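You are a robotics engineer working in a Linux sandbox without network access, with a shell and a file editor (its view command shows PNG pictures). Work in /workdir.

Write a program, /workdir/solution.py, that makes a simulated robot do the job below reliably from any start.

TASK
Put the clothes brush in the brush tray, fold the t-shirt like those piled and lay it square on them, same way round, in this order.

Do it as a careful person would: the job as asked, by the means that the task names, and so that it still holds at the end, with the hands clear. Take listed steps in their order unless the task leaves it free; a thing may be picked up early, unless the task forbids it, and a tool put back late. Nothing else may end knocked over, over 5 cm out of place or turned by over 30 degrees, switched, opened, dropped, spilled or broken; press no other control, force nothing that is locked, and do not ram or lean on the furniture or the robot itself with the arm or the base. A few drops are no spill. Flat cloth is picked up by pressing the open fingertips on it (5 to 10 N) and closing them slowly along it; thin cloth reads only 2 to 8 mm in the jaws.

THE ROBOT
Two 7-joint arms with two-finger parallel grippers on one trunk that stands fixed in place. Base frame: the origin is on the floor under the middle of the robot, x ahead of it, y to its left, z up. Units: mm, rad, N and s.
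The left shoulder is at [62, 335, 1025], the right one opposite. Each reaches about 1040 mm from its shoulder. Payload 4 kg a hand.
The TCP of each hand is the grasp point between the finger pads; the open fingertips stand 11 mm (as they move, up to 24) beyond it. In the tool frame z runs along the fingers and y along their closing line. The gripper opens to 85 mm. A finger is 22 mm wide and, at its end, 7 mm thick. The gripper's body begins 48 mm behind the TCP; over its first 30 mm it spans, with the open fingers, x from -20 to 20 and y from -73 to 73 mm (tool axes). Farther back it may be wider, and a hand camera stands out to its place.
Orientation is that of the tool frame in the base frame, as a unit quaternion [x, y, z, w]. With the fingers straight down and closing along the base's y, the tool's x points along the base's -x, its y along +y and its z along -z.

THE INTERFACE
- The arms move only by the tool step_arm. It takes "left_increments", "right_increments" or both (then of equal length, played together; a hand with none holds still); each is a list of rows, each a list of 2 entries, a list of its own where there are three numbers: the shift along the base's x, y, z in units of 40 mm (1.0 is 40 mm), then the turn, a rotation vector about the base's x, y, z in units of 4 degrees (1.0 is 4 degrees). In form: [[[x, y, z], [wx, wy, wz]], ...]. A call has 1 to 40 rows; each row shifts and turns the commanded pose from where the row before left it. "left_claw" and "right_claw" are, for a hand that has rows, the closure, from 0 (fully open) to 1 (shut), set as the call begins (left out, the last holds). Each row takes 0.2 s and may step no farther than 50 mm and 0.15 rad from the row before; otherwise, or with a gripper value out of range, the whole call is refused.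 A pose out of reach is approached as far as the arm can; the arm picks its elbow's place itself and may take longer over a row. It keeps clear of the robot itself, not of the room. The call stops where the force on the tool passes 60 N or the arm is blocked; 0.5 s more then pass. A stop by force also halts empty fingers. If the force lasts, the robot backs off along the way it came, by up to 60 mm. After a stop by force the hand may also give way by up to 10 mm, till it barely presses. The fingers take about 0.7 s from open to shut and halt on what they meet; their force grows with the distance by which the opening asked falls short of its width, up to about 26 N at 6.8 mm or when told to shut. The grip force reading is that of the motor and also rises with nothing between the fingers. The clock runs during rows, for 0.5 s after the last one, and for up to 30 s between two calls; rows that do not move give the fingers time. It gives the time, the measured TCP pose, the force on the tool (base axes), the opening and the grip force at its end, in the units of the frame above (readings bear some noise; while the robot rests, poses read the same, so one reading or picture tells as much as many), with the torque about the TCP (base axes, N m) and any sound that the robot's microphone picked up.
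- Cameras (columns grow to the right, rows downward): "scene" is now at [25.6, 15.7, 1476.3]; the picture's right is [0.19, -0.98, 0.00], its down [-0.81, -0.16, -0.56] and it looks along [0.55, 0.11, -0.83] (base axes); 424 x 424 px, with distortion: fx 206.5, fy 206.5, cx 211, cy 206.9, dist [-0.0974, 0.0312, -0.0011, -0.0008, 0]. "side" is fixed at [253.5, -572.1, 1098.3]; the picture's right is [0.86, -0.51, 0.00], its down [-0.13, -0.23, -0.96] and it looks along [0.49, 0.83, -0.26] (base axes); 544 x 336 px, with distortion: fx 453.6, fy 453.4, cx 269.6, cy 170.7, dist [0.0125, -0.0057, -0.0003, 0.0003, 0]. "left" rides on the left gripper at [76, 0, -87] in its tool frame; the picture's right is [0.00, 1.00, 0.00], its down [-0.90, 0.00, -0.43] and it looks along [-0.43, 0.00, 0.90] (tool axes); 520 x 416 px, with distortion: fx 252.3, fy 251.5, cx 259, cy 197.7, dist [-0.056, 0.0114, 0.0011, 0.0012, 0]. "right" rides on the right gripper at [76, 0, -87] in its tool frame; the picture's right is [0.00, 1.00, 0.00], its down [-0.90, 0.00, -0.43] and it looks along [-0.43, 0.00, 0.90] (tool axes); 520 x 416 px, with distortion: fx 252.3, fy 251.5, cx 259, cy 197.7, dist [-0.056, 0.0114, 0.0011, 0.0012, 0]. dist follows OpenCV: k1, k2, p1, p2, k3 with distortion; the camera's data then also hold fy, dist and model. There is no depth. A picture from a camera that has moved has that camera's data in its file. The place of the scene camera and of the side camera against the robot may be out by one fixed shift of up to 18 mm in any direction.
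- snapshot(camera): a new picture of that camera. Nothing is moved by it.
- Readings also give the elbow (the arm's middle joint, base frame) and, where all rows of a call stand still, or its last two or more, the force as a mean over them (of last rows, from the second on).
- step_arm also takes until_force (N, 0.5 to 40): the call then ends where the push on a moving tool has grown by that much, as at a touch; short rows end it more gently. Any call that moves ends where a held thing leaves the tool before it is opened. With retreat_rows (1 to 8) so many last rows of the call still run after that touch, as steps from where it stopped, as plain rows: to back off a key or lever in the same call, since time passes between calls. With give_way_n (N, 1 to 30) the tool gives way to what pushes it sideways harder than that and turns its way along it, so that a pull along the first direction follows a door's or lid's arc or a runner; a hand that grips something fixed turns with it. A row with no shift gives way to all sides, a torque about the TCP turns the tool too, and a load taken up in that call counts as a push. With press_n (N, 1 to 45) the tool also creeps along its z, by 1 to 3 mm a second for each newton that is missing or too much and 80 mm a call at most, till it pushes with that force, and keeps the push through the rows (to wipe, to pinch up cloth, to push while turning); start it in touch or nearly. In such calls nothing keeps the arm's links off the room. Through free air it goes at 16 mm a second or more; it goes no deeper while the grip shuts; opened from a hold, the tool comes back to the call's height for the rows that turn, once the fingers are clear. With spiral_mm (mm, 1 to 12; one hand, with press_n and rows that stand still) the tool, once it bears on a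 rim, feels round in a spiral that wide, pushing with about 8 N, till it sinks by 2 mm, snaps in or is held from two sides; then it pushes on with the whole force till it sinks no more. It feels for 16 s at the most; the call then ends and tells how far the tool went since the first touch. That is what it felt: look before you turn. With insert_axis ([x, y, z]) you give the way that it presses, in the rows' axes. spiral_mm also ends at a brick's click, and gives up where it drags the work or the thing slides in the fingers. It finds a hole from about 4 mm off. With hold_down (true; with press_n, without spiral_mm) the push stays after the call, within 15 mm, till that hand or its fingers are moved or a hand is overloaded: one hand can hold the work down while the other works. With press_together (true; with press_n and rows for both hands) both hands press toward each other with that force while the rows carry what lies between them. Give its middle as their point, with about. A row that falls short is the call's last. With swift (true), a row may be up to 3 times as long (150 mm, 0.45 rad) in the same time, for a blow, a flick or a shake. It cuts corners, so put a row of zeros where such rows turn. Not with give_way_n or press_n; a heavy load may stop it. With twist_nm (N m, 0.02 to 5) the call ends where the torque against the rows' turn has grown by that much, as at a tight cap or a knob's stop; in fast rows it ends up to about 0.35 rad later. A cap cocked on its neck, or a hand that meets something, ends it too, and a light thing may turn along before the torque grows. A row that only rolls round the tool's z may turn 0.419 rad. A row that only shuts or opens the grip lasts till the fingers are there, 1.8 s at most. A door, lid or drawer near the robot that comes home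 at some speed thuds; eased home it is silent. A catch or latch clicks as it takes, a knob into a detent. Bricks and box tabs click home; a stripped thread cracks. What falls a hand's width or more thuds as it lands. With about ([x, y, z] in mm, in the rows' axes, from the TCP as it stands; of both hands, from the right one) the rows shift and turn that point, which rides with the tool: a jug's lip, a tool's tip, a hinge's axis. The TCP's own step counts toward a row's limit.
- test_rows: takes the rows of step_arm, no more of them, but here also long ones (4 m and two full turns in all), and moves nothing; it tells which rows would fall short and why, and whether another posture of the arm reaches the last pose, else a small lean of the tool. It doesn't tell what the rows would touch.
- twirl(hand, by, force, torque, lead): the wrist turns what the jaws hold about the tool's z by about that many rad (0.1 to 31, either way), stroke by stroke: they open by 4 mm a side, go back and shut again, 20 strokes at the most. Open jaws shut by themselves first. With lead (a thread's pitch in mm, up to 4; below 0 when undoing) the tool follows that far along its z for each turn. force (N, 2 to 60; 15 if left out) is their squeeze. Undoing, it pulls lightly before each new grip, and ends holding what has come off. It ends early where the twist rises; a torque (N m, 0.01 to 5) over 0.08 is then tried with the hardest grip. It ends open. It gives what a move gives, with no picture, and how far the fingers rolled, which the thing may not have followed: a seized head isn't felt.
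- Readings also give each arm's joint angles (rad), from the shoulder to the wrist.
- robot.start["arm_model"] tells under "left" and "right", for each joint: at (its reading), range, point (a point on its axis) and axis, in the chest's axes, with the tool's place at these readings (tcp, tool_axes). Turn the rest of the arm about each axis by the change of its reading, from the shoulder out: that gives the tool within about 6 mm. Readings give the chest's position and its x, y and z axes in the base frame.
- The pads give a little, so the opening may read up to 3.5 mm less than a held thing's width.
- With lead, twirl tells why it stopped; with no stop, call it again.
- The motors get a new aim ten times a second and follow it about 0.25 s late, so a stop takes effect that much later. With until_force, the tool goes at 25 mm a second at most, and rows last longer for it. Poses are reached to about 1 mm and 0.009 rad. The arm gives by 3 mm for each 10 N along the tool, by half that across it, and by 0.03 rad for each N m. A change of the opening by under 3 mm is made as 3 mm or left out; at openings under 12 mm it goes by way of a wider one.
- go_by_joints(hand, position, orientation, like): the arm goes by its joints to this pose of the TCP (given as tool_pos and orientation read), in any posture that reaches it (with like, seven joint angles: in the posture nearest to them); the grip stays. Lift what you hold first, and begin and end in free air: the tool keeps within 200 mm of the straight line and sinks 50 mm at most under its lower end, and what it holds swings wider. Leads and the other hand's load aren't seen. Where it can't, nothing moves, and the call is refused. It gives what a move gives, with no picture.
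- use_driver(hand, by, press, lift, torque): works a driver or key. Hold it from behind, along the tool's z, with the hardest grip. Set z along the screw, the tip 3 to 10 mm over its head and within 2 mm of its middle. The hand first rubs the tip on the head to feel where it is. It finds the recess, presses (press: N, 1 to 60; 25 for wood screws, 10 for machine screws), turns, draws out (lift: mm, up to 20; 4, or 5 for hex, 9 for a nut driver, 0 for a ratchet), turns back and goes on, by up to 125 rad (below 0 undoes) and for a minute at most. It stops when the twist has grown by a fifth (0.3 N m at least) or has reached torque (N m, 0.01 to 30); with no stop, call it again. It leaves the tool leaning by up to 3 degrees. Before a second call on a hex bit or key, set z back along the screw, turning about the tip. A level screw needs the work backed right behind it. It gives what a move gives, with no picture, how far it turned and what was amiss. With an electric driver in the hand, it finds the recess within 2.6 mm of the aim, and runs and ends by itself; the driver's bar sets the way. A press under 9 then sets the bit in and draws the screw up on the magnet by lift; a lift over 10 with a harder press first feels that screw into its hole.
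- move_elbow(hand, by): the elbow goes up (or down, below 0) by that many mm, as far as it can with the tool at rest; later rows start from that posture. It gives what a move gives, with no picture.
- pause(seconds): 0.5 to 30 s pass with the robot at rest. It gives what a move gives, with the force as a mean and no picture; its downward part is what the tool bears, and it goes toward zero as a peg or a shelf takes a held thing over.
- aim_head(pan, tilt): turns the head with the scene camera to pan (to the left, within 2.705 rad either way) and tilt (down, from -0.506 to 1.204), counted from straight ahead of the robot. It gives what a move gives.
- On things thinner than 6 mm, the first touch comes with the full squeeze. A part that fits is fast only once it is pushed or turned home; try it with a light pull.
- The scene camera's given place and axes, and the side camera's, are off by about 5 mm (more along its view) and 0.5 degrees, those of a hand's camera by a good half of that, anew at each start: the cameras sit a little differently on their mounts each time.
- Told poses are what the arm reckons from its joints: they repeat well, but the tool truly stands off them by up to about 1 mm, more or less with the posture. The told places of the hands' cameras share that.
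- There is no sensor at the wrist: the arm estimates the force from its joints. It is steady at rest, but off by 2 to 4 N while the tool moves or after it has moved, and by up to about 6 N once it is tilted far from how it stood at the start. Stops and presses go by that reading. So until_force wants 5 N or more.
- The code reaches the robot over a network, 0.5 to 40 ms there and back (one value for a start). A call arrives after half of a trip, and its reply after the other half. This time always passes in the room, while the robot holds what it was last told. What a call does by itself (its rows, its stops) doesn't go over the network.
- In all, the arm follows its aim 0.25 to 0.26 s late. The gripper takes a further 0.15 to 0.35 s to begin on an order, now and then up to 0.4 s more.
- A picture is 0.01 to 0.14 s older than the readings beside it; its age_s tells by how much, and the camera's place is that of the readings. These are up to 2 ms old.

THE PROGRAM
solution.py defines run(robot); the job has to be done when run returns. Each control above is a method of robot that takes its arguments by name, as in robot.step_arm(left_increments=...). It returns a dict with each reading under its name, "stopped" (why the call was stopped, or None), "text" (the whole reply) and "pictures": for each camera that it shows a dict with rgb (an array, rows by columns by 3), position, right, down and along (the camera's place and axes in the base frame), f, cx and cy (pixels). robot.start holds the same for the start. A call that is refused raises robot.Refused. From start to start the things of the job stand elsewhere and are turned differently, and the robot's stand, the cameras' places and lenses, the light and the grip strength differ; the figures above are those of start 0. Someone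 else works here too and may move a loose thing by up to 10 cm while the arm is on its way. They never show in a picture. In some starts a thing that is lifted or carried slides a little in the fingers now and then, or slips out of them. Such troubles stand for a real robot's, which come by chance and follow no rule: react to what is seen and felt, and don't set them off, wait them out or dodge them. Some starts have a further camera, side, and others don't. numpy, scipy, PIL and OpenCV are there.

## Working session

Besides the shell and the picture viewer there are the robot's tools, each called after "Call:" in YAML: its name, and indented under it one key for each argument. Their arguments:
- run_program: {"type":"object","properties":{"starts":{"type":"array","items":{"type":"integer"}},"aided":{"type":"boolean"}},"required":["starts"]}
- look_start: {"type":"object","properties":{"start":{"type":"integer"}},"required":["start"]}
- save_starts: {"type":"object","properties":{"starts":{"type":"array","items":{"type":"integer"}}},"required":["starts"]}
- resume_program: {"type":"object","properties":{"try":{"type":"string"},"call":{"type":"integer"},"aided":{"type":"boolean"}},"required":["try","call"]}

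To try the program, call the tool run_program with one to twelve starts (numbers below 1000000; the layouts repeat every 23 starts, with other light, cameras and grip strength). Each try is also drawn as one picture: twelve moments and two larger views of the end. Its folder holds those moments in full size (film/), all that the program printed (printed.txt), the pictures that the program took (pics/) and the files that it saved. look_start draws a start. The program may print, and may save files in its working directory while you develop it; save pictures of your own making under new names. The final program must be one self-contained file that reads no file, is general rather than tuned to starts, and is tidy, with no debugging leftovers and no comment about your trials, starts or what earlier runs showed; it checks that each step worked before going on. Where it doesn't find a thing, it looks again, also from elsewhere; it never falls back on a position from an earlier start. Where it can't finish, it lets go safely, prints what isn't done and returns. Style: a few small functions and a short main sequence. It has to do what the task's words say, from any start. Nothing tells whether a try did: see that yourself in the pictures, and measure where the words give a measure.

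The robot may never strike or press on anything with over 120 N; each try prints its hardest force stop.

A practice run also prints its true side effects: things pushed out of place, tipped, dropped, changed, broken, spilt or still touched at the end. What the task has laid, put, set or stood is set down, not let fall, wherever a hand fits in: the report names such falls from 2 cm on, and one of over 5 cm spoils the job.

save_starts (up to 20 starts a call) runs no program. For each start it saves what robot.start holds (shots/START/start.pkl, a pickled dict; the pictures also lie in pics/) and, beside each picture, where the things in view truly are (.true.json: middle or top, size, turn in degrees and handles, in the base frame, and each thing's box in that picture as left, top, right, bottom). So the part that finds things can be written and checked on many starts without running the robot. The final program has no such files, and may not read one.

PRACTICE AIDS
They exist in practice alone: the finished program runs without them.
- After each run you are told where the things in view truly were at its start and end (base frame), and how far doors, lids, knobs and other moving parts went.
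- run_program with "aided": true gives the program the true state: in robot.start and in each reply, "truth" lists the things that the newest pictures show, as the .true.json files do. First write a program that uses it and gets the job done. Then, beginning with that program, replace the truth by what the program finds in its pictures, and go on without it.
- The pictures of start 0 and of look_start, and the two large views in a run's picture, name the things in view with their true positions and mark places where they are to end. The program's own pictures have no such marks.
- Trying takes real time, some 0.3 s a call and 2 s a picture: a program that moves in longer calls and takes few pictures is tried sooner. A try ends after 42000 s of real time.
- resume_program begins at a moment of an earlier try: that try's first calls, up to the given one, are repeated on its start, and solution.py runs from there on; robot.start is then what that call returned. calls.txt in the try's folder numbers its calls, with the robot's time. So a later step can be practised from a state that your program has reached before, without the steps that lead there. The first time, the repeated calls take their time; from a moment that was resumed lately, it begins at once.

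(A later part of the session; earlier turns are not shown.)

```bash
cd /workdir && cat solution.py
```

```text
"""Put the clothes brush in its tray, fold the t-shirt and lay it on the pile.

Lengths are in mm and angles in degrees. Each thing has a frame on the table:
u runs along it (for a shirt, toward the collar), v to its left, h upward.
"""
from collections import namedtuple
from contextlib import suppress
from functools import partial

import cv2
import numpy as np
from scipy.ndimage import gaussian_filter1d
from scipy.spatial.transform import Rotation

TABLE_Z = 740.0
HANDS = ("left", "right")
SHOULDER = {"left": np.array([62, 335, 1025]), "right": np.array([62, -335, 1025])}
ROOMY_POSTURE = [0.6, 0.6, 1.0, 1.6, -0.6, 1.0, 0.6]
WRIST_BEHIND_TCP = 309.5
WRIST_RANGE = (275, 712)
FULL_OPENING = 85


class NotDone(Exception):
    """A step has failed and can't be put right."""


def turn(axis, degrees):
    return Rotation.from_euler(axis, degrees, degrees=True)


class Frame:
    """A place and a heading on the table top."""

    def __init__(self, origin, yaw):
        self.origin = np.array([origin[0], origin[1], TABLE_Z])
        self.yaw = (yaw + 180) % 360 - 180
        self.axes = turn("z", yaw)

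    def point(self, u, v=0, h=0):
        return self.origin + np.stack(np.broadcast_arrays(u, v, h), -1) @ self.axes.as_matrix().T

    def local(self, point):
        return self.axes.inv().apply(point - self.origin)

    def distance(self, other):
        return np.linalg.norm(other.origin - self.origin)

    def toward(self, other, share):
        return Frame(self.origin + (other.origin - self.origin) * share,
                     self.yaw + (other.yaw - self.yaw) * share)


# ---------------------------------------------------------------- seeing

# Half of a symmetric outline as (u, v), its height, and the u of the print on it.
Shape = namedtuple("Shape", "name colour half_outline height logo")
BRUSH = Shape("brush", "wood", [(-64, 20), (64, 20)], 24, None)
TRAY = Shape("tray", "blue", [(-88, 48), (88, 48)], 24, None)
SHIRT = Shape("t-shirt", "cloth", [(0, 166), (262, 166), (249, 203), (338, 257), (403, 146),
                                   (445, 54), (433, 20)], 2, 300)
STRIP = Shape("folded strip", "cloth", [(0, 87), (423, 87), (443, 54), (431, 20)], 6, 300)
PILE = Shape("pile", "cloth", [(-111, 65), (-100, 83), (86, 91), (106, 52), (97, 20)], 31, -33)
TOP_HEIGHT = 57         # of the pile with the t-shirt on it


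def colour_mask(picture, colour):
    """Tell colours by their ratios against the table's, whatever the light."""
    level = np.log(cv2.GaussianBlur(picture["rgb"].astype(np.float32), (0, 0), 0.7) + 4)
    red, yellow = level[..., 0] - level[..., 1], level[..., 1] - level[..., 2]
    table = (abs(red - 0.08) < 0.22) & (yellow > 0.05) & (level[..., 1] > np.median(level[..., 1]))
    if table.any():
        red, yellow = red - np.median(red[table]), yellow - np.median(yellow[table])
    return {"cloth": red > 0.33,
            "wood": (red > 0.12) & (red < 0.38) & (yellow > 0.05),
            "blue": yellow < -0.54}[colour]


def sample(picture, image, points):
    """What an image made from the picture holds at points in the base frame; 0 out of view."""
    rays = points - picture["position"]
    depth = np.maximum(rays @ picture["along"], 1)
    x, y = rays @ picture["right"] / depth, rays @ picture["down"] / depth
    k1, k2, p1, p2, k3 = picture.get("dist", [0] * 5)
    r2 = np.minimum(x * x + y * y, 3)
    radial = 1 + k1 * r2 + k2 * r2 ** 2 + k3 * r2 ** 3
    x, y = (x * radial + 2 * p1 * x * y + p2 * (r2 + 2 * x * x),
            y * radial + 2 * p2 * x * y + p1 * (r2 + 2 * y * y))
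    cols = np.where(r2 < 3, picture["f"] * x + picture["cx"], -9)
    rows = np.where(r2 < 3, picture.get("fy", picture["f"]) * y + picture["cy"], -9)
    return cv2.remap(image, cols.astype(np.float32), rows.astype(np.float32), cv2.INTER_LINEAR)


def top_view(picture, colour, points):
    """For points in the base frame: 1 where the colour shows, -1 where not, 0 out of view."""
    return sample(picture, colour_mask(picture, colour).astype(np.float32) * 2 - 1, points)


def template(shape, yaw, cell, half):
    """The outline, turned by yaw, as weights: positive just inside it, negative just outside."""
    outline = np.array(shape.half_outline + [(u, -v) for u, v in shape.half_outline[::-1]])
    frame = Frame((0, 0), yaw)

    def pixels(u, v):
        return np.round((frame.point(u, v)[..., 1::-1] / cell + half) * 16).astype(np.int32)

    inside = cv2.fillPoly(np.zeros((2 * half + 1,) * 2, np.uint8), [pixels(*outline.T)], 1, shift=4)
    if shape.logo is not None:
        cv2.circle(inside, pixels(shape.logo, 0).tolist(), int(35 / cell * 16), 0, -1, shift=4)
    distances = (cv2.distanceTransform(side, cv2.DIST_L2, 5) * cell for side in (inside, 1 - inside))
    inner, outer = (np.minimum(distance, 10) * (distance < 22) for distance in distances)
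    return (inner / inner.sum() - outer / outer.sum()) / 2


def best_match(picture, shape, centre, reach, yaws, cell):
    """The best fit (1 is perfect) within reach of centre, and the shape's frame there."""
    half = int((np.linalg.norm(shape.half_outline, axis=1).max() + 25) / cell)
    steps = np.arange(-(reach // cell) - half, reach // cell + half + 1) * cell
    grid = Frame(centre, 0).point(steps[:, None], steps, shape.height)
    view = top_view(picture, shape.colour, grid)
    fits = []
    for yaw in yaws:
        scores = cv2.matchTemplate(view, template(shape, yaw, cell, half), cv2.TM_CCORR)
        _, score, _, (col, row) = cv2.minMaxLoc(scores)
        fits.append((score, Frame(grid[row + half, col + half], yaw)))
    return max(fits, key=lambda fit: fit[0])


def locate(picture, shape, least=0.62):
    """The frame of the shape wherever it shows on the table, or None."""
    span = 90 if shape.logo is None else 180
    _, rough = best_match(picture, shape, (650, 200), 720, range(-span, span, 6), 6)
    score, frame = best_match(picture, shape, rough.origin, 24, rough.yaw + np.arange(-6, 6.1, 0.5), 1)
    return frame if score > least else None


def fine_lines(image):
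    return cv2.GaussianBlur(image, (0, 0), 1.3) - cv2.GaussianBlur(image, (0, 0), 3.5)


def collar_halves(lines, vs):
    """The v of the neck's middle as the collar's left and right half, two dark arcs each, give it."""
    du, dv = np.mgrid[-70:1, -70:71]
    seam, edge = abs(np.hypot(du, dv) - 58.5) < 1.5, abs(np.hypot(du, 1.11 * dv) - 43.7) < 1.5
    arcs = -fine_lines(np.float32(seam | edge)) * (du < -12)
    fits = [cv2.matchTemplate(lines.clip(-0.01, 0.01), arcs * half, cv2.TM_CCORR) for half in (dv > 8, dv < -8)]
    row = sum(fit.max(1) for fit in fits).argmax()
    return [vs[70 + fit[row].argmax()] for fit in fits]


def see_collar(picture, pile):
    """The v of the pile's middle, of the collar on it, and of a pleat through that collar, or None."""
    vs = np.arange(-125, 126)
    points = pile.point(np.arange(-5, 126)[:, None], vs, TOP_HEIGHT)
    centre = np.average(vs, weights=(top_view(picture, "cloth", points[50:75]) > 0).mean(0) + 1e-6)
    lines = fine_lines(sample(picture, np.log(picture["rgb"].sum(-1, dtype=np.float32) + 12), points))
    left, right = collar_halves(lines, vs)
    collar = (left + right) / 2
    lengthwise = np.percentile(gaussian_filter1d(abs(cv2.blur(lines, (1, 15))), 4)[30:85], 35, axis=0)
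    pleats = lengthwise - np.interp(abs(vs - collar), [18, 33, 45, 50], [0.022, 0.045, 0.045, 1])
    if pleats.max() > 0:
        return centre, collar, vs[pleats.argmax()]
    return centre, collar, collar if right - left > 14 else None


# ---------------------------------------------------------------- moving

def hand_pose(frame, u, v, h, lean=0, side=0, opening=0):
    """The TCP pose with the fingertips at (u, v, h), pointing by lean toward +u, by side toward +v."""
    axes = frame.axes * turn("x", side) * turn("y", -lean) * turn("x", 180)
    beyond = np.interp(opening, [0, 42, 65, 85], [24, 22.6, 18, 11])
    return frame.point(u, v, h) - axes.apply([0, 0, beyond]), axes


def in_reach(hand, pose):
    wrist = pose[0] - pose[1].apply([0, 0, WRIST_BEHIND_TCP])
    return WRIST_RANGE[0] < np.linalg.norm(wrist - SHOULDER[hand]) < WRIST_RANGE[1]


def first_in_reach(hand, poses):
    for pose in poses:
        if in_reach(hand, pose):
            return pose
    raise NotDone(f"the {hand} hand can't reach its work")


def eased(hand, pose):
    """The pose, swung about the fingertips toward the shoulder as far as the arm needs."""
    position, axes = pose
    fingers = axes.apply([0, 0, 24])
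    axis = np.cross(fingers, position - SHOULDER[hand])
    swings = Rotation.from_rotvec(np.outer(np.arange(0, 1.4, 0.01), axis / np.linalg.norm(axis)))
    return first_in_reach(hand, ((position + fingers - s.apply(fingers), s * axes) for s in swings))


class Arms:
    """Moves the hands through poses and keeps the newest readings."""

    def __init__(self, robot):
        self.robot, self.reading = robot, robot.start
        self.aim = {hand: self.pose(hand) for hand in HANDS}
        self.camera_shift = {hand: np.zeros(3) for hand in HANDS}

    def pose(self, hand):
        return (np.array(self.reading[f"{hand}_tool_pos"], float),
                Rotation.from_quat(self.reading[f"{hand}_orientation"]))

    def opening(self, hand):
        return self.reading[f"{hand}_grip_width"]

    def picture(self, hand):
        picture = dict(self.robot.snapshot(camera=hand)["pictures"][hand])
        picture["position"] = picture["position"] + self.pose(hand)[1].apply(self.camera_shift[hand])
        return picture

    def rows(self, ways, step, turn_step):
        """Rows of step_arm that take the hands together through their lists of poses."""
        rows, before = {hand: [] for hand in ways}, [self.aim[hand] for hand in ways]
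        for poses in zip(*ways.values()):
            legs = [(b[0] - a[0], (b[1] * a[1].inv()).as_rotvec()) for a, b in zip(before, poses)]
            count = 1 + int(max(max(np.linalg.norm(shift) / step, np.linalg.norm(twist) / turn_step)
                                for shift, twist in legs))
            for hand, (shift, twist) in zip(ways, legs):
                rows[hand] += [[(shift / count / 40).tolist(), np.degrees(twist / count / 4).tolist()]] * count
            before = poses
        return rows

    def move(self, ways, step=48, turn_step=0.13, opening=None, checked=True, **options):
        """Move; False if the robot stopped early, at a touch or because it lost what it held."""
        rows = self.rows(ways, step, turn_step)
        if opening is not None:
            options.update({f"{hand}_claw": 1 - opening / FULL_OPENING for hand in ways})
        for first in range(0, max(map(len, rows.values())), 40):
            part = {f"{hand}_increments": rows[hand][first:first + 40] for hand in ways}
            self.reading = self.robot.step_arm(**part, **options)
            if self.reading["stopped"]:
                break
        checked = checked and not self.reading["stopped"]
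        for hand, poses in ways.items():
            miss = np.linalg.norm(self.pose(hand)[0] - poses[-1][0])
            self.aim[hand] = poses[-1] if checked and miss < 8 else self.pose(hand)
        if checked and any(np.linalg.norm(self.aim[hand][0] - ways[hand][-1][0]) > 20 for hand in ways):
            raise NotDone("an arm fell short of its pose")
        return not self.reading["stopped"]

    def swing(self, hand, pose):
        """Go to a pose by the joints, into a posture that leaves them all room to turn."""
        self.reading = self.robot.go_by_joints(hand=hand, position=pose[0].tolist(),
                                               orientation=pose[1].as_quat().tolist(), like=ROOMY_POSTURE)
        self.aim[hand] = self.pose(hand)

    def look_from(self, hand, pose):
        """Take an empty hand to a pose, unwinding its arm if need be, and take a picture."""
        try:
            self.move({hand: [pose]}, opening=FULL_OPENING)
        except NotDone:
            self.swing(hand, pose)
        joints = self.reading[f"{hand}_joint angles"]
        if joints[1] < 0 or max(np.abs(joints[:5:2])) > 2.4:
            self.swing(hand, pose)
        return self.picture(hand)

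    def grip(self, hands, opening, rows=1, **options):
        self.move({hand: [self.aim[hand]] * rows for hand in hands},
                  opening=opening, checked=not options, **options)

    def rise(self, hands, by, step=30, **options):
        """Go straight up. A press leaves the robot's aim too deep, so the pose is read anew."""
        return self.move({hand: [(self.aim[hand][0] + [0, 0, by], self.aim[hand][1])] for hand in hands},
                         step, checked=False, **options)


# ---------------------------------------------------------------- finding

# Where each hand overlooks its side of the table, as (y, heading).
LOOKOUTS = {"left": [(440, 0), (250, 0), (620, 20)], "right": [(-200, 0), (-380, -10), (-150, 35)]}


def lookout_pose(y, heading):
    return hand_pose(Frame((540, y), heading), 0, 0, 370, lean=30)


def close_view(hand, shape, frame, heading):
    """The pose that holds the hand's camera over a thing, or as near to that as the arm gets."""
    middle = frame.point(np.mean([min(shape.half_outline)[0], max(shape.half_outline)[0]]))
    height = 280 if shape.colour == "cloth" else 170
    spots = (middle + (SHOULDER[hand] - middle) * share for share in np.arange(0, 0.5, 0.01))
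    return first_in_reach(hand, (hand_pose(Frame(spot, heading), -45, 0, height, lean=30) for spot in spots))


def find(arms, hand, shape, near=None):
    """Look closely at a thing; if it isn't near its last place, search from the lookouts."""
    lookouts = list(LOOKOUTS[hand])
    for _ in range(8):
        if not near and not lookouts:
            break
        pose = close_view(hand, shape, near, near.yaw) if near else lookout_pose(*lookouts.pop(0))
        seen = locate(arms.look_from(hand, pose), shape)
        if seen and near and seen.distance(near) < 30:
            return seen
        near = seen
    raise NotDone(f"the {shape.name} can't be found")


def calibrate_camera(arms, hand, shape):
    """See a thing under two headings: the mismatch tells how far the camera sits off its place."""
    frame, views = find(arms, hand, shape), []
    for heading in (-35, 65):
        picture = arms.look_from(hand, close_view(hand, shape, frame, heading))
        views.append((locate(picture, shape), turn("z", heading).as_matrix()[:2, :2]))
    (first, first_turn), (second, second_turn) = views
    if first and second and first.distance(second) < 25:
        shift = second_turn @ np.linalg.solve(second_turn - first_turn, (first.origin - second.origin)[:2])
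        arms.camera_shift[hand] = arms.pose(hand)[1].inv().apply([*shift, 0])
    return frame


# ---------------------------------------------------------------- the brush

def brush_pose(frame, h, lean):
    return hand_pose(frame, 0, 0, h, lean)


def pick_brush(arms, brush, lean):
    """Take the brush by its sides, if it still lies there. True if it is in the hand."""
    arms.move({"right": [brush_pose(brush, 90, lean)]})
    seen = locate(arms.picture("right"), BRUSH)
    if not seen or seen.distance(brush) > 8:
        return False
    arms.move({"right": [brush_pose(brush, 55, lean)]}, step=15, opening=62)
    arms.move({"right": [brush_pose(brush, 11, lean)]}, step=10, until_force=8)
    arms.grip(["right"], 0)
    return 22 < arms.opening("right") < 48


def set_brush_down(arms, place, lean):
    """Carry the brush low to a place and lower it till it touches. False if it lands on something high."""
    grasp_z = arms.pose("right")[0][2]
    if arms.rise(["right"], 42) and arms.move({"right": [brush_pose(place, 53, lean)]}, step=30):
        arms.move({"right": [brush_pose(place, 9, lean)]}, step=5, until_force=5)
        return arms.pose("right")[0][2] < grasp_z + 20
    return True


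def stow_brush(arms):
    tray, brush = calibrate_camera(arms, "right", TRAY), None
    for _ in range(6):
        brush = find(arms, "right", BRUSH, brush or tray)
        tray = find(arms, "right", TRAY, tray)
        if all(abs(tray.local(brush.point([-60, 60]))).max(0) < [80, 30, 1]):
            arms.move({"right": [lookout_pose(*LOOKOUTS["right"][0])]})
            return
        lean = next((a for a in range(15, 45)
                     if all(in_reach("right", brush_pose(f, 90, a)) for f in (brush, tray))), 45)
        if pick_brush(arms, brush, lean) and not set_brush_down(arms, tray, lean):
            set_brush_down(arms, brush, lean)
        arms.grip(["right"], 50)
        arms.rise(["right"], 80)
    raise NotDone("the brush doesn't stay in its tray")


# ---------------------------------------------------------------- the t-shirt

SIDE_FOLD = (90, 89)    # from the middle line to the side folds, at the shoulder and at the hem
HALF_FOLD = 208         # from the hem to the cross fold
BITE = 42               # how much cloth the fingers gather for a side fold
# The hands' way as they trail the hanging shirt's left side over the table and then lay its front
# back over that: (v, h) at the shoulder, (v, h) at the hem, tilt.
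SIDE_LAY = [((-125, 338), (-125, 335), -22), ((-40, 245), (-45, 240), -12), ((163, 160), (150, 160), 10),
            ((95, 165), (95, 160), 10), ((53, 133), (58, 128), 10), ((10, 60), (9, 59), 0),
            ((-61, 12), (-60, 12), 0)]
# The fingers gather the strip twice, first with its sleeves into a ridge, then into the jaws: u, openings.
GATHERS = [(HALF_FOLD + 9, (64, 42, 20)), (HALF_FOLD, (64, 42, 0))]
HANG_HEIGHT = 168
# The hand's way as it draws the hanging strip onto the pile from behind: u, h.
PILE_LAY = [(110, 168), (75, 153), (44, 122), (7, 100), (-57, 60)]


def holds_cloth(arms, hands):
    return all(1 < arms.opening(hand) < 20 for hand in hands)


def carry(arms, ways, step, turn_step=0.13):
    if not (arms.move(ways, step, turn_step) and holds_cloth(arms, ways)):
        raise NotDone("the t-shirt has left the fingers or caught on something")


def on_side_fold(places, stretch=0):
    """Ways for both hands, the left at the shirt's shoulder and the right at its hem."""
    ways = {hand: [] for hand in HANDS}
    for frame, shoulder, hem, tilt in places:
        ways["left"].append(eased("left", hand_pose(frame, 403 + stretch, shoulder[0], shoulder[1] + 3, 44, tilt)))
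        ways["right"].append(eased("right", hand_pose(frame, 25 - stretch, hem[0], hem[1] + 2.5, 35, tilt)))
    return ways


def over_side_fold(shirt, h, inward=0, tilt=0):
    return shirt, (inward - SIDE_FOLD[0], h), (inward - SIDE_FOLD[1], h), tilt


def hover(arms, shirt, h, hands=HANDS, **options):
    ways = on_side_fold([over_side_fold(shirt, h)])
    arms.move({hand: ways[hand] for hand in hands}, **options)


def approach_shirt(arms, shirt):
    """Bring both hands over the open shirt and see that it still lies there; returns its frame."""
    for _ in range(4):
        shirt = find(arms, "left", SHIRT, shirt)
        hover(arms, shirt, 150)
        seen = locate(arms.picture("right"), SHIRT, least=0.5)
        if seen and seen.distance(shirt) < 15:
            return shirt
        arms.move({"right": [lookout_pose(*LOOKOUTS["right"][0])]})
    raise NotDone("the t-shirt doesn't lie where it was seen")


def pinch_side(arms, shirt):
    """Take the shirt up at both ends of its right side fold. Only a hand that stays empty tries again."""
    empty = HANDS
    for force in (7, 8, 9, 10):
        hover(arms, shirt, 40, empty, opening=BITE)
        hover(arms, shirt, 5, step=20)
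        arms.grip(empty, 0, rows=2, press_n=force)
        hover(arms, shirt, 60 if holds_cloth(arms, HANDS) else 18, step=30, checked=False)
        empty = [hand for hand in HANDS if not holds_cloth(arms, [hand])]
        if not empty:
            return
    raise NotDone("the t-shirt can't be picked up")


def fold_sides(arms, shirt):
    """Let the shirt hang from one side fold and lay it down so that both sides come under it."""
    shirt = approach_shirt(arms, shirt)
    pinch_side(arms, shirt)
    middle = Frame(shirt.point(180), shirt.yaw + 62)
    strip = Frame(middle.point(-224), middle.yaw)
    carry(arms, on_side_fold(over_side_fold(shirt.toward(strip, k), 60 + 285 * k, -40 * k, -24 * k)
                             for k in np.arange(1, 9) / 8), step=48)
    carry(arms, on_side_fold([(strip, *place) for place in SIDE_LAY], stretch=2), step=28)
    arms.grip(HANDS, 25)
    arms.move(on_side_fold([over_side_fold(strip, 20, 1, -5), over_side_fold(strip, 120, -14, -20)], 2), step=30)
    arms.move({"left": [close_view("left", STRIP, strip, strip.yaw)],
               "right": [hand_pose(Frame((560, -170), 62), 0, 0, 290, lean=70)]},
              opening=FULL_OPENING, checked=False)
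    return strip


def on_cross_fold(point, yaw, h, tilt=0):
    """The left hand's pose on a level cross fold of a strip heading yaw, tilted about that fold."""
    tilts = sorted(range(95), key=lambda t: abs(t - tilt))
    return first_in_reach("left", (hand_pose(Frame(point, yaw - 90), 0, 0, h, side=t) for t in tilts))


def pinch_middle(arms, strip):
    """Take the strip up through all its layers where it is to be folded across; returns its frame."""
    for _ in range(3):
        strip = find(arms, "left", STRIP, strip)
        above = partial(on_cross_fold, strip.point(HALF_FOLD), strip.yaw)
        arms.move({"left": [above(100), above(35)]})
        for u, openings in GATHERS:
            position, axes = on_cross_fold(strip.point(u), strip.yaw, 8)
            arms.move({"left": [(position + axes.apply([0, 0, 13]), axes)]}, step=15)
            for opening in openings:
                arms.grip(["left"], opening, rows=1 if opening else 2, press_n=7)
            arms.move({"left": [above(40 if opening else 50)]}, step=25, checked=False)
            if opening:
                arms.grip(["left"], FULL_OPENING)
        if holds_cloth(arms, ["left"]):
            return strip
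        arms.grip(["left"], FULL_OPENING)
        arms.rise(["left"], 50)
    raise NotDone("the t-shirt can't be picked up for its cross fold")


def follow_pile(pile, earlier, now):
    """The pile's frame, shifted if two pictures from one place show that it has been moved."""
    steps = np.arange(-260, 261, 4)
    old, new = (top_view(picture, "cloth", pile.point(steps[:, None], steps, PILE.height))
                for picture in (earlier, now))
    col, row = cv2.minMaxLoc(cv2.matchTemplate(new, old[30:-30, 30:-30], cv2.TM_CCORR))[3]
    moved = Frame(pile.point((row - 30) * 4, (col - 30) * 4), pile.yaw)
    return moved if moved.distance(pile) > 15 else pile


def fold_onto_pile(arms, strip, pile):
    """Let the strip hang double, draw it onto the pile from behind and let go at the near edge."""
    earlier = arms.picture("right")
    strip = pinch_middle(arms, strip)
    fold = strip.point(HALF_FOLD)
    carry(arms, {"left": [on_cross_fold(fold, strip.yaw, HANG_HEIGHT + 5)]}, step=25)
    carry(arms, {"left": [on_cross_fold(fold, pile.yaw, HANG_HEIGHT + 5)]}, step=25, turn_step=0.08)

    def over_pile(u, h, tilt=50, v=0):
        return on_cross_fold(pile.point(u, v), pile.yaw, h, tilt)

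    u, v, _ = pile.local(fold)
    carry(arms, {"left": [over_pile(max(u + 40, 150), HANG_HEIGHT, v=0.85 * v)] + [over_pile(175, HANG_HEIGHT)] * 4},
          step=26, turn_step=0.09)
    pile = follow_pile(pile, earlier, arms.picture("right"))
    carry(arms, {"left": [over_pile(*place) for place in PILE_LAY[:-1]]}, step=22)
    carry(arms, {"left": [over_pile(*PILE_LAY[-1])]}, step=22)
    position, axes = arms.aim["left"]
    arms.move({"left": [(position + axes.apply([0, -20, 0]), axes)] * 3}, step=6, opening=55)
    arms.move({"left": [over_pile(-130, 118, 38), over_pile(-100, 180, 15)]}, step=35)
    return pile


def stroke(arms, pile, u, v, h, shift, opening):
    """Set the fingertips lightly on the top layer, either side of v; open them fully while shifting along v."""
    def pose(v, h, opening):
        return hand_pose(pile, u, v, h, lean, opening=opening)

    lean = next((a for a in range(60) if in_reach("left", hand_pose(pile, u + 15, v, 130, a))), 60)
    arms.move({"left": [pose(v, height, opening) for height in (130, h + 15, h)]}, step=30, opening=opening)
    for v, opening in np.linspace((v, opening), (v + shift, FULL_OPENING), 4)[1:]:
        arms.move({"left": [pose(v, h, opening)] * 2}, step=8, opening=opening)
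    arms.move({"left": [pose(v, 130, opening)]}, step=30)


def smooth_top(arms, pile):
    """Spread the top layer till it lies flat, then draw it by its side till the collar is in the middle."""
    spreads = [(50, TOP_HEIGHT - 2), (72, TOP_HEIGHT - 4), (45, TOP_HEIGHT - 5)]
    for _ in range(6):
        centre, collar, pleat = see_collar(arms.look_from("left", hand_pose(pile, -10, 0, 150, lean=30)), pile)
        offset = collar - centre / 2
        if pleat is not None and spreads:
            u, h = spreads.pop(0)
            stroke(arms, pile, u, 0.8 * pleat, h, 0.2 * pleat - 0.4 * offset, 28)
        elif abs(offset) > 7:
            side = np.sign(offset)
            stroke(arms, pile, 50, collar - 15 * side, TOP_HEIGHT - 2, -offset - 7 * side, FULL_OPENING)
        else:
            return


def pat_down(arms, pile):
    """Press the folded edges lightly down, so that they stay flat."""
    half = [(60, 72), (-5, 72), (-70, 70), (-84, 35)]
    spots = [(78, 0), *half, (-80, 0), *((u, -v) for u, v in half[::-1])]
    arms.move({"left": [on_cross_fold(pile.point(*spot), pile.yaw, TOP_HEIGHT + lift)
                        for spot in spots for lift in (46, 10, -2, -6, -6, 46)]}, step=40, opening=32)


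def check_pile(arms, pile):
    picture = arms.look_from("left", close_view("left", PILE, pile, pile.yaw))
    top = locate(picture, PILE)
    if not top or top.distance(pile) > 20 or abs(top.yaw - pile.yaw) > 10:
        raise NotDone("the t-shirt doesn't lie square on the pile")
    centre, collar, pleat = see_collar(picture, pile)
    if abs(collar - centre) > 15 or pleat is not None:
        raise NotDone("the t-shirt's collar is pleated or off the middle")


# ---------------------------------------------------------------- the job

def let_go(arms):
    """Set down whatever is held, open the hands and lift them clear."""
    holding = [hand for hand in HANDS if arms.reading[f"{hand}_grip_force"] > 3 and arms.opening(hand) > 1]
    if holding:
        drop = min(arms.aim[hand][0][2] for hand in holding) - TABLE_Z - 35
        arms.rise(holding, -max(drop, 0), step=10, until_force=6)
        arms.grip(holding, 55)
    for hand in HANDS:
        arms.rise([hand], max(TABLE_Z + 220 - arms.aim[hand][0][2], 0))


def run(robot):
    arms = Arms(robot)
    try:
        for hand in ("right", "left"):
            arms.swing(hand, lookout_pose(*LOOKOUTS[hand][0]))
        stow_brush(arms)
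        shirt = locate(arms.picture("left"), SHIRT)
        pile = calibrate_camera(arms, "left", PILE)
        strip = fold_sides(arms, shirt)
        pile = find(arms, "left", PILE, pile)
        pile = fold_onto_pile(arms, strip, pile)
        smooth_top(arms, pile)
        pat_down(arms, pile)
        check_pile(arms, pile)
    except (NotDone, robot.Refused) as trouble:
        print(f"Not done: {trouble}")
        with suppress(NotDone, robot.Refused):
            let_go(arms)
```

Call:
run_program:
  starts: [3000,3001,3002,3003,3004,3005,3006,3007,3008,3009,3010,3011]

```text
start 3000: the program ran to its end; ended at 175 s after 87 calls; force stops 0; side effects: none; picture: runs/046_start3000/film.png
truly, at the start (base frame, mm): clothes brush middle [693.0, 130.0, 754.0], turned -8.0 degrees; brush tray top [665.0, -57.0, 744.0], turned 47.0 degrees; orange camp t-shirt middle [731.0, 349.0, 742.0], its own corners (two of the hem, then the upper outer ends) [[475.0, 475.0, 742.0], [531.0, 147.0, 742.0], [887.0, 120.0, 743.0], [802.0, 617.0, 743.0]], the middle of its top edge [931.0, 383.0, 742.0], 100% lying open; brush tray middle [665.0, -57.0, 754.0], turned 47.0 degrees
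truly, at the end (base frame, mm): clothes brush middle [669.0, -52.0, 758.0], turned 47.0 degrees; brush tray top [665.0, -57.0, 744.0], turned 47.0 degrees; orange camp t-shirt middle [550.0, 699.0, 795.0], its own corners (two of the hem, then the upper outer ends) [[648.0, 697.0, 803.0], [657.0, 719.0, 792.0], [573.0, 761.0, 800.0], [586.0, 634.0, 788.0]], the middle of its top edge [658.0, 716.0, 800.0], 25% lying open; folded camp t-shirt middle [563.0, 695.0, 771.0], turned -83.0 degrees; folded camp t-shirt middle [563.0, 684.0, 750.0], turned -86.0 degrees; brush tray middle [665.0, -57.0, 754.0], turned 47.0 degrees

start 3001: the program ran to its end; ended at 176 s after 96 calls; force stops 0; side effects: none; picture: runs/046_start3001/film.png
truly, at the start (base frame, mm): clothes brush middle [670.0, -102.0, 754.0], turned -3.0 degrees; brush tray top [715.0, -234.0, 744.0], turned -19.0 degrees; orange camp t-shirt middle [751.0, 144.0, 742.0], its own corners (two of the hem, then the upper outer ends) [[501.0, 282.0, 742.0], [540.0, -49.0, 742.0], [895.0, -94.0, 743.0], [835.0, 408.0, 743.0]], the middle of its top edge [952.0, 167.0, 742.0], 100% lying open; brush tray middle [715.0, -234.0, 754.0], turned -19.0 degrees; folded camp t-shirt middle [630.0, 507.0, 771.0], turned -103.0 degrees; folded camp t-shirt middle [626.0, 501.0, 750.0], turned -105.0 degrees
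truly, at the end (base frame, mm): clothes brush middle [718.0, -232.0, 758.0], turned -19.0 degrees; brush tray top [715.0, -233.0, 744.0], turned -19.0 degrees; orange camp t-shirt middle [613.0, 511.0, 796.0], its own corners (two of the hem, then the upper outer ends) [[705.0, 494.0, 797.0], [715.0, 440.0, 794.0], [652.0, 564.0, 802.0], [630.0, 438.0, 795.0]], the middle of its top edge [719.0, 499.0, 793.0], 24% lying open; folded camp t-shirt middle [630.0, 507.0, 771.0], turned -103.0 degrees; folded camp t-shirt middle [626.0, 501.0, 750.0], turned -105.0 degrees; brush tray middle [715.0, -233.0, 754.0], turned -19.0 degrees

start 3002: the program ran to its end; ended at 178 s after 94 calls; force stops 0; side effects: none; picture: runs/046_start3002/film.png
truly, at the start (base frame, mm): clothes brush middle [677.0, -49.0, 754.0], turned 8.0 degrees; brush tray top [701.0, -202.0, 744.0], turned 38.0 degrees; orange camp t-shirt middle [749.0, 189.0, 742.0], its own corners (two of the hem, then the upper outer ends) [[496.0, 322.0, 742.0], [542.0, -8.0, 742.0], [897.0, -45.0, 743.0], [828.0, 455.0, 743.0]], the middle of its top edge [950.0, 217.0, 742.0], 100% lying open; brush tray middle [701.0, -202.0, 754.0], turned 38.0 degrees; folded camp t-shirt middle [648.0, 581.0, 771.0], turned -93.0 degrees; folded camp t-shirt middle [646.0, 568.0, 750.0], turned -95.0 degrees
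truly, at the end (base frame, mm): clothes brush middle [701.0, -202.0, 758.0], turned 38.0 degrees; brush tray top [701.0, -202.0, 744.0], turned 38.0 degrees; orange camp t-shirt middle [635.0, 575.0, 795.0], its own corners (two of the hem, then the upper outer ends) [[734.0, 552.0, 795.0], [750.0, 509.0, 798.0], [659.0, 633.0, 798.0], [662.0, 502.0, 791.0]], the middle of its top edge [741.0, 582.0, 808.0], 25% lying open; folded camp t-shirt middle [648.0, 581.0, 771.0], turned -93.0 degrees; folded camp t-shirt middle [646.0, 568.0, 750.0], turned -95.0 degrees; brush tray middle [701.0, -202.0, 754.0], turned 38.0 degrees

start 3003: the program ran to its end; ended at 178 s after 94 calls; force stops 0; side effects: none; picture: runs/046_start3003/film.png
truly, at the start (base frame, mm): clothes brush middle [623.0, 0.0, 754.0], turned 11.0 degrees; brush tray top [634.0, -180.0, 744.0], turned -13.0 degrees; orange camp t-shirt middle [735.0, 208.0, 742.0], its own corners (two of the hem, then the upper outer ends) [[488.0, 351.0, 742.0], [521.0, 20.0, 742.0], [874.0, -32.0, 743.0], [825.0, 470.0, 743.0]], the middle of its top edge [937.0, 228.0, 742.0], 100% lying open; brush tray middle [634.0, -180.0, 754.0], turned -13.0 degrees
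truly, at the end (base frame, mm): clothes brush middle [636.0, -179.0, 758.0], turned -13.0 degrees; brush tray top [634.0, -180.0, 744.0], turned -13.0 degrees; orange camp t-shirt middle [689.0, 633.0, 795.0], its own corners (two of the hem, then the upper outer ends) [[790.0, 626.0, 792.0], [804.0, 593.0, 790.0], [713.0, 696.0, 796.0], [714.0, 568.0, 791.0]], the middle of its top edge [791.0, 629.0, 809.0], 26% lying open; folded camp t-shirt middle [691.0, 628.0, 771.0], turned -98.0 degrees; folded camp t-shirt middle [687.0, 619.0, 750.0], turned -101.0 degrees; brush tray middle [634.0, -180.0, 754.0], turned -13.0 degrees

start 3004: the program ran to its end; ended at 184 s after 96 calls; force stops 0; side effects: none; picture: runs/046_start3004/film.png
truly, at the start (base frame, mm): clothes brush middle [688.0, -88.0, 754.0], turned 13.0 degrees; brush tray top [720.0, -232.0, 744.0], turned -34.0 degrees; orange camp t-shirt middle [760.0, 140.0, 742.0], its own corners (two of the hem, then the upper outer ends) [[531.0, 310.0, 742.0], [526.0, -23.0, 742.0], [871.0, -114.0, 743.0], [879.0, 391.0, 743.0]], the middle of its top edge [963.0, 137.0, 742.0], 100% lying open; brush tray middle [720.0, -232.0, 754.0], turned -34.0 degrees; folded camp t-shirt middle [658.0, 522.0, 771.0], turned -86.0 degrees; folded camp t-shirt middle [660.0, 517.0, 750.0], turned -88.0 degrees
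truly, at the end (base frame, mm): clothes brush middle [721.0, -233.0, 758.0], turned -34.0 degrees; brush tray top [720.0, -232.0, 744.0], turned -34.0 degrees; orange camp t-shirt middle [645.0, 522.0, 795.0], its own corners (two of the hem, then the upper outer ends) [[736.0, 518.0, 801.0], [743.0, 528.0, 795.0], [676.0, 583.0, 798.0], [684.0, 461.0, 784.0]], the middle of its top edge [758.0, 528.0, 790.0], 26% lying open; folded camp t-shirt middle [658.0, 522.0, 771.0], turned -86.0 degrees; folded camp t-shirt middle [660.0, 517.0, 750.0], turned -88.0 degrees; brush tray middle [720.0, -232.0, 754.0], turned -34.0 degrees

start 3005: the program ran to its end; ended at 171 s after 87 calls; force stops 0; side effects: none; picture: runs/046_start3005/film.png
truly, at the start (base frame, mm): clothes brush middle [589.0, 33.0, 754.0], turned -9.0 degrees; brush tray top [625.0, -151.0, 744.0], turned 23.0 degrees; orange camp t-shirt middle [765.0, 241.0, 742.0], its own corners (two of the hem, then the upper outer ends) [[535.0, 410.0, 742.0], [531.0, 77.0, 742.0], [877.0, -13.0, 743.0], [882.0, 492.0, 743.0]], the middle of its top edge [967.0, 238.0, 742.0], 100% lying open; brush tray middle [625.0, -151.0, 754.0], turned 23.0 degrees
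truly, at the end (base frame, mm): clothes brush middle [627.0, -151.0, 758.0], turned 23.0 degrees; brush tray top [625.0, -151.0, 744.0], turned 23.0 degrees; orange camp t-shirt middle [703.0, 646.0, 795.0], its own corners (two of the hem, then the upper outer ends) [[791.0, 695.0, 801.0], [809.0, 683.0, 793.0], [708.0, 715.0, 798.0], [754.0, 591.0, 785.0]], the middle of its top edge [808.0, 683.0, 798.0], 25% lying open; folded camp t-shirt middle [715.0, 646.0, 771.0], turned -70.0 degrees; folded camp t-shirt middle [717.0, 639.0, 750.0], turned -72.0 degrees; brush tray middle [625.0, -151.0, 754.0], turned 23.0 degrees

start 3006: the program ran to its end; ended at 198 s after 108 calls; force stops 0; side effects: none; picture: runs/046_start3006/film.png
truly, at the start (base frame, mm): clothes brush middle [708.0, -63.0, 754.0], turned -11.0 degrees; brush tray top [637.0, -230.0, 744.0], turned 21.0 degrees; orange camp t-shirt middle [757.0, 180.0, 742.0], its own corners (two of the hem, then the upper outer ends) [[517.0, 335.0, 742.0], [533.0, 3.0, 742.0], [883.0, -67.0, 743.0], [860.0, 437.0, 743.0]], the middle of its top edge [959.0, 189.0, 742.0], 100% lying open; brush tray middle [637.0, -230.0, 754.0], turned 21.0 degrees; folded camp t-shirt middle [627.0, 537.0, 771.0], turned -91.0 degrees; folded camp t-shirt middle [626.0, 525.0, 750.0], turned -94.0 degrees
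truly, at the end (base frame, mm): clothes brush middle [639.0, -229.0, 758.0], turned 22.0 degrees; brush tray top [637.0, -230.0, 744.0], turned 21.0 degrees; orange camp t-shirt middle [638.0, 526.0, 793.0], its own corners (two of the hem, then the upper outer ends) [[762.0, 526.0, 777.0], [767.0, 468.0, 777.0], [657.0, 571.0, 795.0], [639.0, 462.0, 792.0]], the middle of its top edge [728.0, 515.0, 792.0], 27% lying open; folded camp t-shirt middle [627.0, 537.0, 771.0], turned -91.0 degrees; folded camp t-shirt middle [626.0, 525.0, 750.0], turned -94.0 degrees; brush tray middle [637.0, -230.0, 754.0], turned 21.0 degrees

start 3007: the program ran to its end; ended at 195 s after 108 calls; force stops 0; side effects: none; picture: runs/046_start3007/film.png
truly, at the start (base frame, mm): clothes brush middle [655.0, -91.0, 754.0], turned 2.0 degrees; brush tray top [654.0, -212.0, 744.0], turned -10.0 degrees; orange camp t-shirt middle [738.0, 186.0, 742.0], its own corners (two of the hem, then the upper outer ends) [[495.0, 336.0, 742.0], [519.0, 4.0, 742.0], [870.0, -57.0, 743.0], [835.0, 446.0, 743.0]], the middle of its top edge [940.0, 201.0, 742.0], 100% lying open; brush tray middle [654.0, -212.0, 754.0], turned -10.0 degrees; folded camp t-shirt middle [687.0, 576.0, 771.0], turned -105.0 degrees; folded camp t-shirt middle [682.0, 570.0, 750.0], turned -108.0 degrees
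truly, at the end (base frame, mm): clothes brush middle [655.0, -213.0, 758.0], turned -9.0 degrees; brush tray top [654.0, -212.0, 744.0], turned -10.0 degrees; orange camp t-shirt middle [686.0, 580.0, 795.0], its own corners (two of the hem, then the upper outer ends) [[786.0, 568.0, 789.0], [783.0, 542.0, 795.0], [727.0, 633.0, 801.0], [705.0, 511.0, 792.0]], the middle of its top edge [791.0, 550.0, 791.0], 26% lying open; folded camp t-shirt middle [687.0, 577.0, 771.0], turned -104.0 degrees; folded camp t-shirt middle [683.0, 571.0, 750.0], turned -107.0 degrees; brush tray middle [654.0, -212.0, 754.0], turned -10.0 degrees

start 3008: the program ran to its end; ended at 184 s after 94 calls; force stops 0; side effects: none; picture: runs/046_start3008/film.png
truly, at the start (base frame, mm): clothes brush middle [625.0, -28.0, 754.0], turned -8.0 degrees; brush tray top [631.0, -175.0, 744.0], turned 39.0 degrees; orange camp t-shirt middle [767.0, 203.0, 742.0], its own corners (two of the hem, then the upper outer ends) [[536.0, 369.0, 742.0], [535.0, 36.0, 742.0], [882.0, -50.0, 743.0], [882.0, 455.0, 743.0]], the middle of its top edge [970.0, 203.0, 742.0], 100% lying open; brush tray middle [631.0, -175.0, 754.0], turned 39.0 degrees
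truly, at the end (base frame, mm): clothes brush middle [633.0, -173.0, 758.0], turned 40.0 degrees; brush tray top [631.0, -175.0, 744.0], turned 39.0 degrees; orange camp t-shirt middle [682.0, 620.0, 795.0], its own corners (two of the hem, then the upper outer ends) [[767.0, 592.0, 802.0], [779.0, 559.0, 793.0], [727.0, 672.0, 796.0], [694.0, 551.0, 796.0]], the middle of its top edge [787.0, 583.0, 793.0], 27% lying open; folded camp t-shirt middle [690.0, 614.0, 771.0], turned -111.0 degrees; folded camp t-shirt middle [685.0, 611.0, 750.0], turned -114.0 degrees; brush tray middle [631.0, -175.0, 754.0], turned 39.0 degrees

start 3009: the program ran to its end; ended at 176 s after 96 calls; force stops 0; side effects: none; picture: runs/046_start3009/film.png
truly, at the start (base frame, mm): clothes brush middle [664.0, -68.0, 754.0], turned 7.0 degrees; brush tray top [720.0, -276.0, 744.0], turned -30.0 degrees; orange camp t-shirt middle [744.0, 150.0, 742.0], its own corners (two of the hem, then the upper outer ends) [[491.0, 281.0, 742.0], [539.0, -48.0, 742.0], [894.0, -83.0, 743.0], [822.0, 416.0, 743.0]], the middle of its top edge [945.0, 179.0, 742.0], 100% lying open; brush tray middle [720.0, -276.0, 754.0], turned -30.0 degrees
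truly, at the end (base frame, mm): clothes brush middle [721.0, -275.0, 758.0], turned -30.0 degrees; brush tray top [720.0, -276.0, 744.0], turned -30.0 degrees; orange camp t-shirt middle [680.0, 539.0, 795.0], its own corners (two of the hem, then the upper outer ends) [[768.0, 577.0, 802.0], [789.0, 588.0, 794.0], [672.0, 601.0, 795.0], [743.0, 501.0, 790.0]], the middle of its top edge [767.0, 606.0, 796.0], 26% lying open; folded camp t-shirt middle [681.0, 546.0, 771.0], turned -58.0 degrees; folded camp t-shirt middle [685.0, 538.0, 750.0], turned -61.0 degrees; brush tray middle [720.0, -276.0, 754.0], turned -30.0 degrees

start 3010: the program ran to its end; ended at 190 s after 101 calls; force stops 0; side effects: none; picture: runs/046_start3010/film.png
truly, at the start (base frame, mm): clothes brush middle [597.0, -10.0, 754.0], turned 10.0 degrees; brush tray top [675.0, -140.0, 744.0], turned 17.0 degrees; orange camp t-shirt middle [730.0, 231.0, 742.0], its own corners (two of the hem, then the upper outer ends) [[479.0, 366.0, 742.0], [522.0, 35.0, 742.0], [877.0, -4.0, 743.0], [811.0, 496.0, 743.0]], the middle of its top edge [931.0, 258.0, 742.0], 100% lying open; brush tray middle [675.0, -140.0, 754.0], turned 17.0 degrees
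truly, at the end (base frame, mm): clothes brush middle [678.0, -140.0, 758.0], turned 17.0 degrees; brush tray top [675.0, -140.0, 744.0], turned 17.0 degrees; orange camp t-shirt middle [629.0, 603.0, 795.0], its own corners (two of the hem, then the upper outer ends) [[714.0, 622.0, 803.0], [736.0, 615.0, 797.0], [644.0, 666.0, 797.0], [682.0, 550.0, 787.0]], the middle of its top edge [735.0, 632.0, 791.0], 26% lying open; folded camp t-shirt middle [636.0, 602.0, 771.0], turned -81.0 degrees; folded camp t-shirt middle [636.0, 594.0, 750.0], turned -84.0 degrees; brush tray middle [675.0, -140.0, 754.0], turned 17.0 degrees

start 3011: the program ran to its end; ended at 173 s after 94 calls; force stops 0; side effects: none; picture: runs/046_start3011/film.png
truly, at the start (base frame, mm): clothes brush middle [676.0, -89.0, 754.0], turned -1.0 degrees; brush tray top [682.0, -225.0, 744.0], turned -5.0 degrees; orange camp t-shirt middle [746.0, 174.0, 742.0], its own corners (two of the hem, then the upper outer ends) [[490.0, 300.0, 742.0], [544.0, -28.0, 742.0], [900.0, -56.0, 743.0], [817.0, 442.0, 743.0]], the middle of its top edge [945.0, 207.0, 742.0], 100% lying open; brush tray middle [682.0, -225.0, 754.0], turned -5.0 degrees
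truly, at the end (base frame, mm): clothes brush middle [682.0, -226.0, 758.0], turned -6.0 degrees; brush tray top [682.0, -225.0, 744.0], turned -5.0 degrees; orange camp t-shirt middle [693.0, 581.0, 793.0], its own corners (two of the hem, then the upper outer ends) [[777.0, 599.0, 800.0], [787.0, 586.0, 794.0], [712.0, 650.0, 797.0], [744.0, 526.0, 790.0]], the middle of its top edge [802.0, 596.0, 783.0], 26% lying open; folded camp t-shirt middle [704.0, 580.0, 771.0], turned -82.0 degrees; folded camp t-shirt middle [704.0, 570.0, 750.0], turned -84.0 degrees; brush tray middle [682.0, -225.0, 754.0], turned -5.0 degrees
```

```bash
cd /workdir && for d in runs/046_start*; do echo "$d: $(cat $d/printed.txt | head -3)"; done; python3 dev/fin4.py pics/f.png 6 1 runs/046_start*; cat dev/fin4.py
```

```text
runs/046_start3000: 
runs/046_start3001: 
runs/046_start3002: 
runs/046_start3003: 
runs/046_start3004: 
runs/046_start3005: 
runs/046_start3006: 
runs/046_start3007: 
runs/046_start3008: 
runs/046_start3009: 
runs/046_start3010: 
runs/046_start3011: 
import sys,glob,re,numpy as np,cv2,os,pickle
sys.path.insert(0,'dev'); from vis import *
# fin4 out cols k dirs : last k left pictures of each, rectified on the true pile
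def pile(d):
    n=int(d.split('start')[1])%23
    if n==15: return n,715,646,20
    t=pickle.load(open(f'/workdir/looks/{n}.pkl','rb'))[1]['folded camp t-shirt771']; return n,t['centre'][0],t['centre'][1],t['yaw']+90
if __name__=='__main__':
  out=sys.argv[1]; cols=int(sys.argv[2]); K=int(sys.argv[3]); ims=[]
  for d in sys.argv[4:]:
    n,x,y,a=pile(d); v=re.search(r'variant \d+ (.*)',open(d+'/log.txt').read()) if os.path.exists(d+'/log.txt') else None
    for f in sorted(glob.glob(d+'/pics/*_left.png'))[-K:]:
        c=load(f[:-4]); im=rect(c,797,(x,y),np.radians(a),(-150,160),(-133,133),1.0)[...,::-1].copy()
        cv2.rectangle(im,(int(133-94.5),int(160-114.5)),(int(133+94.5),int(160+114.5)),(0,255,0),1)
        cv2.putText(im,d[5:].replace('start','')+' L%d '%n+(v.group(1).replace(' ','') if v else ''),(4,14),0,0.42,(255,255,255),1)
        ims.append(im)
  while len(ims)%cols: ims.append(ims[0]*0)
  cv2.imwrite(out,np.vstack([np.hstack(ims[i:i+cols]) for i in range(0,len(ims),cols)]))
```

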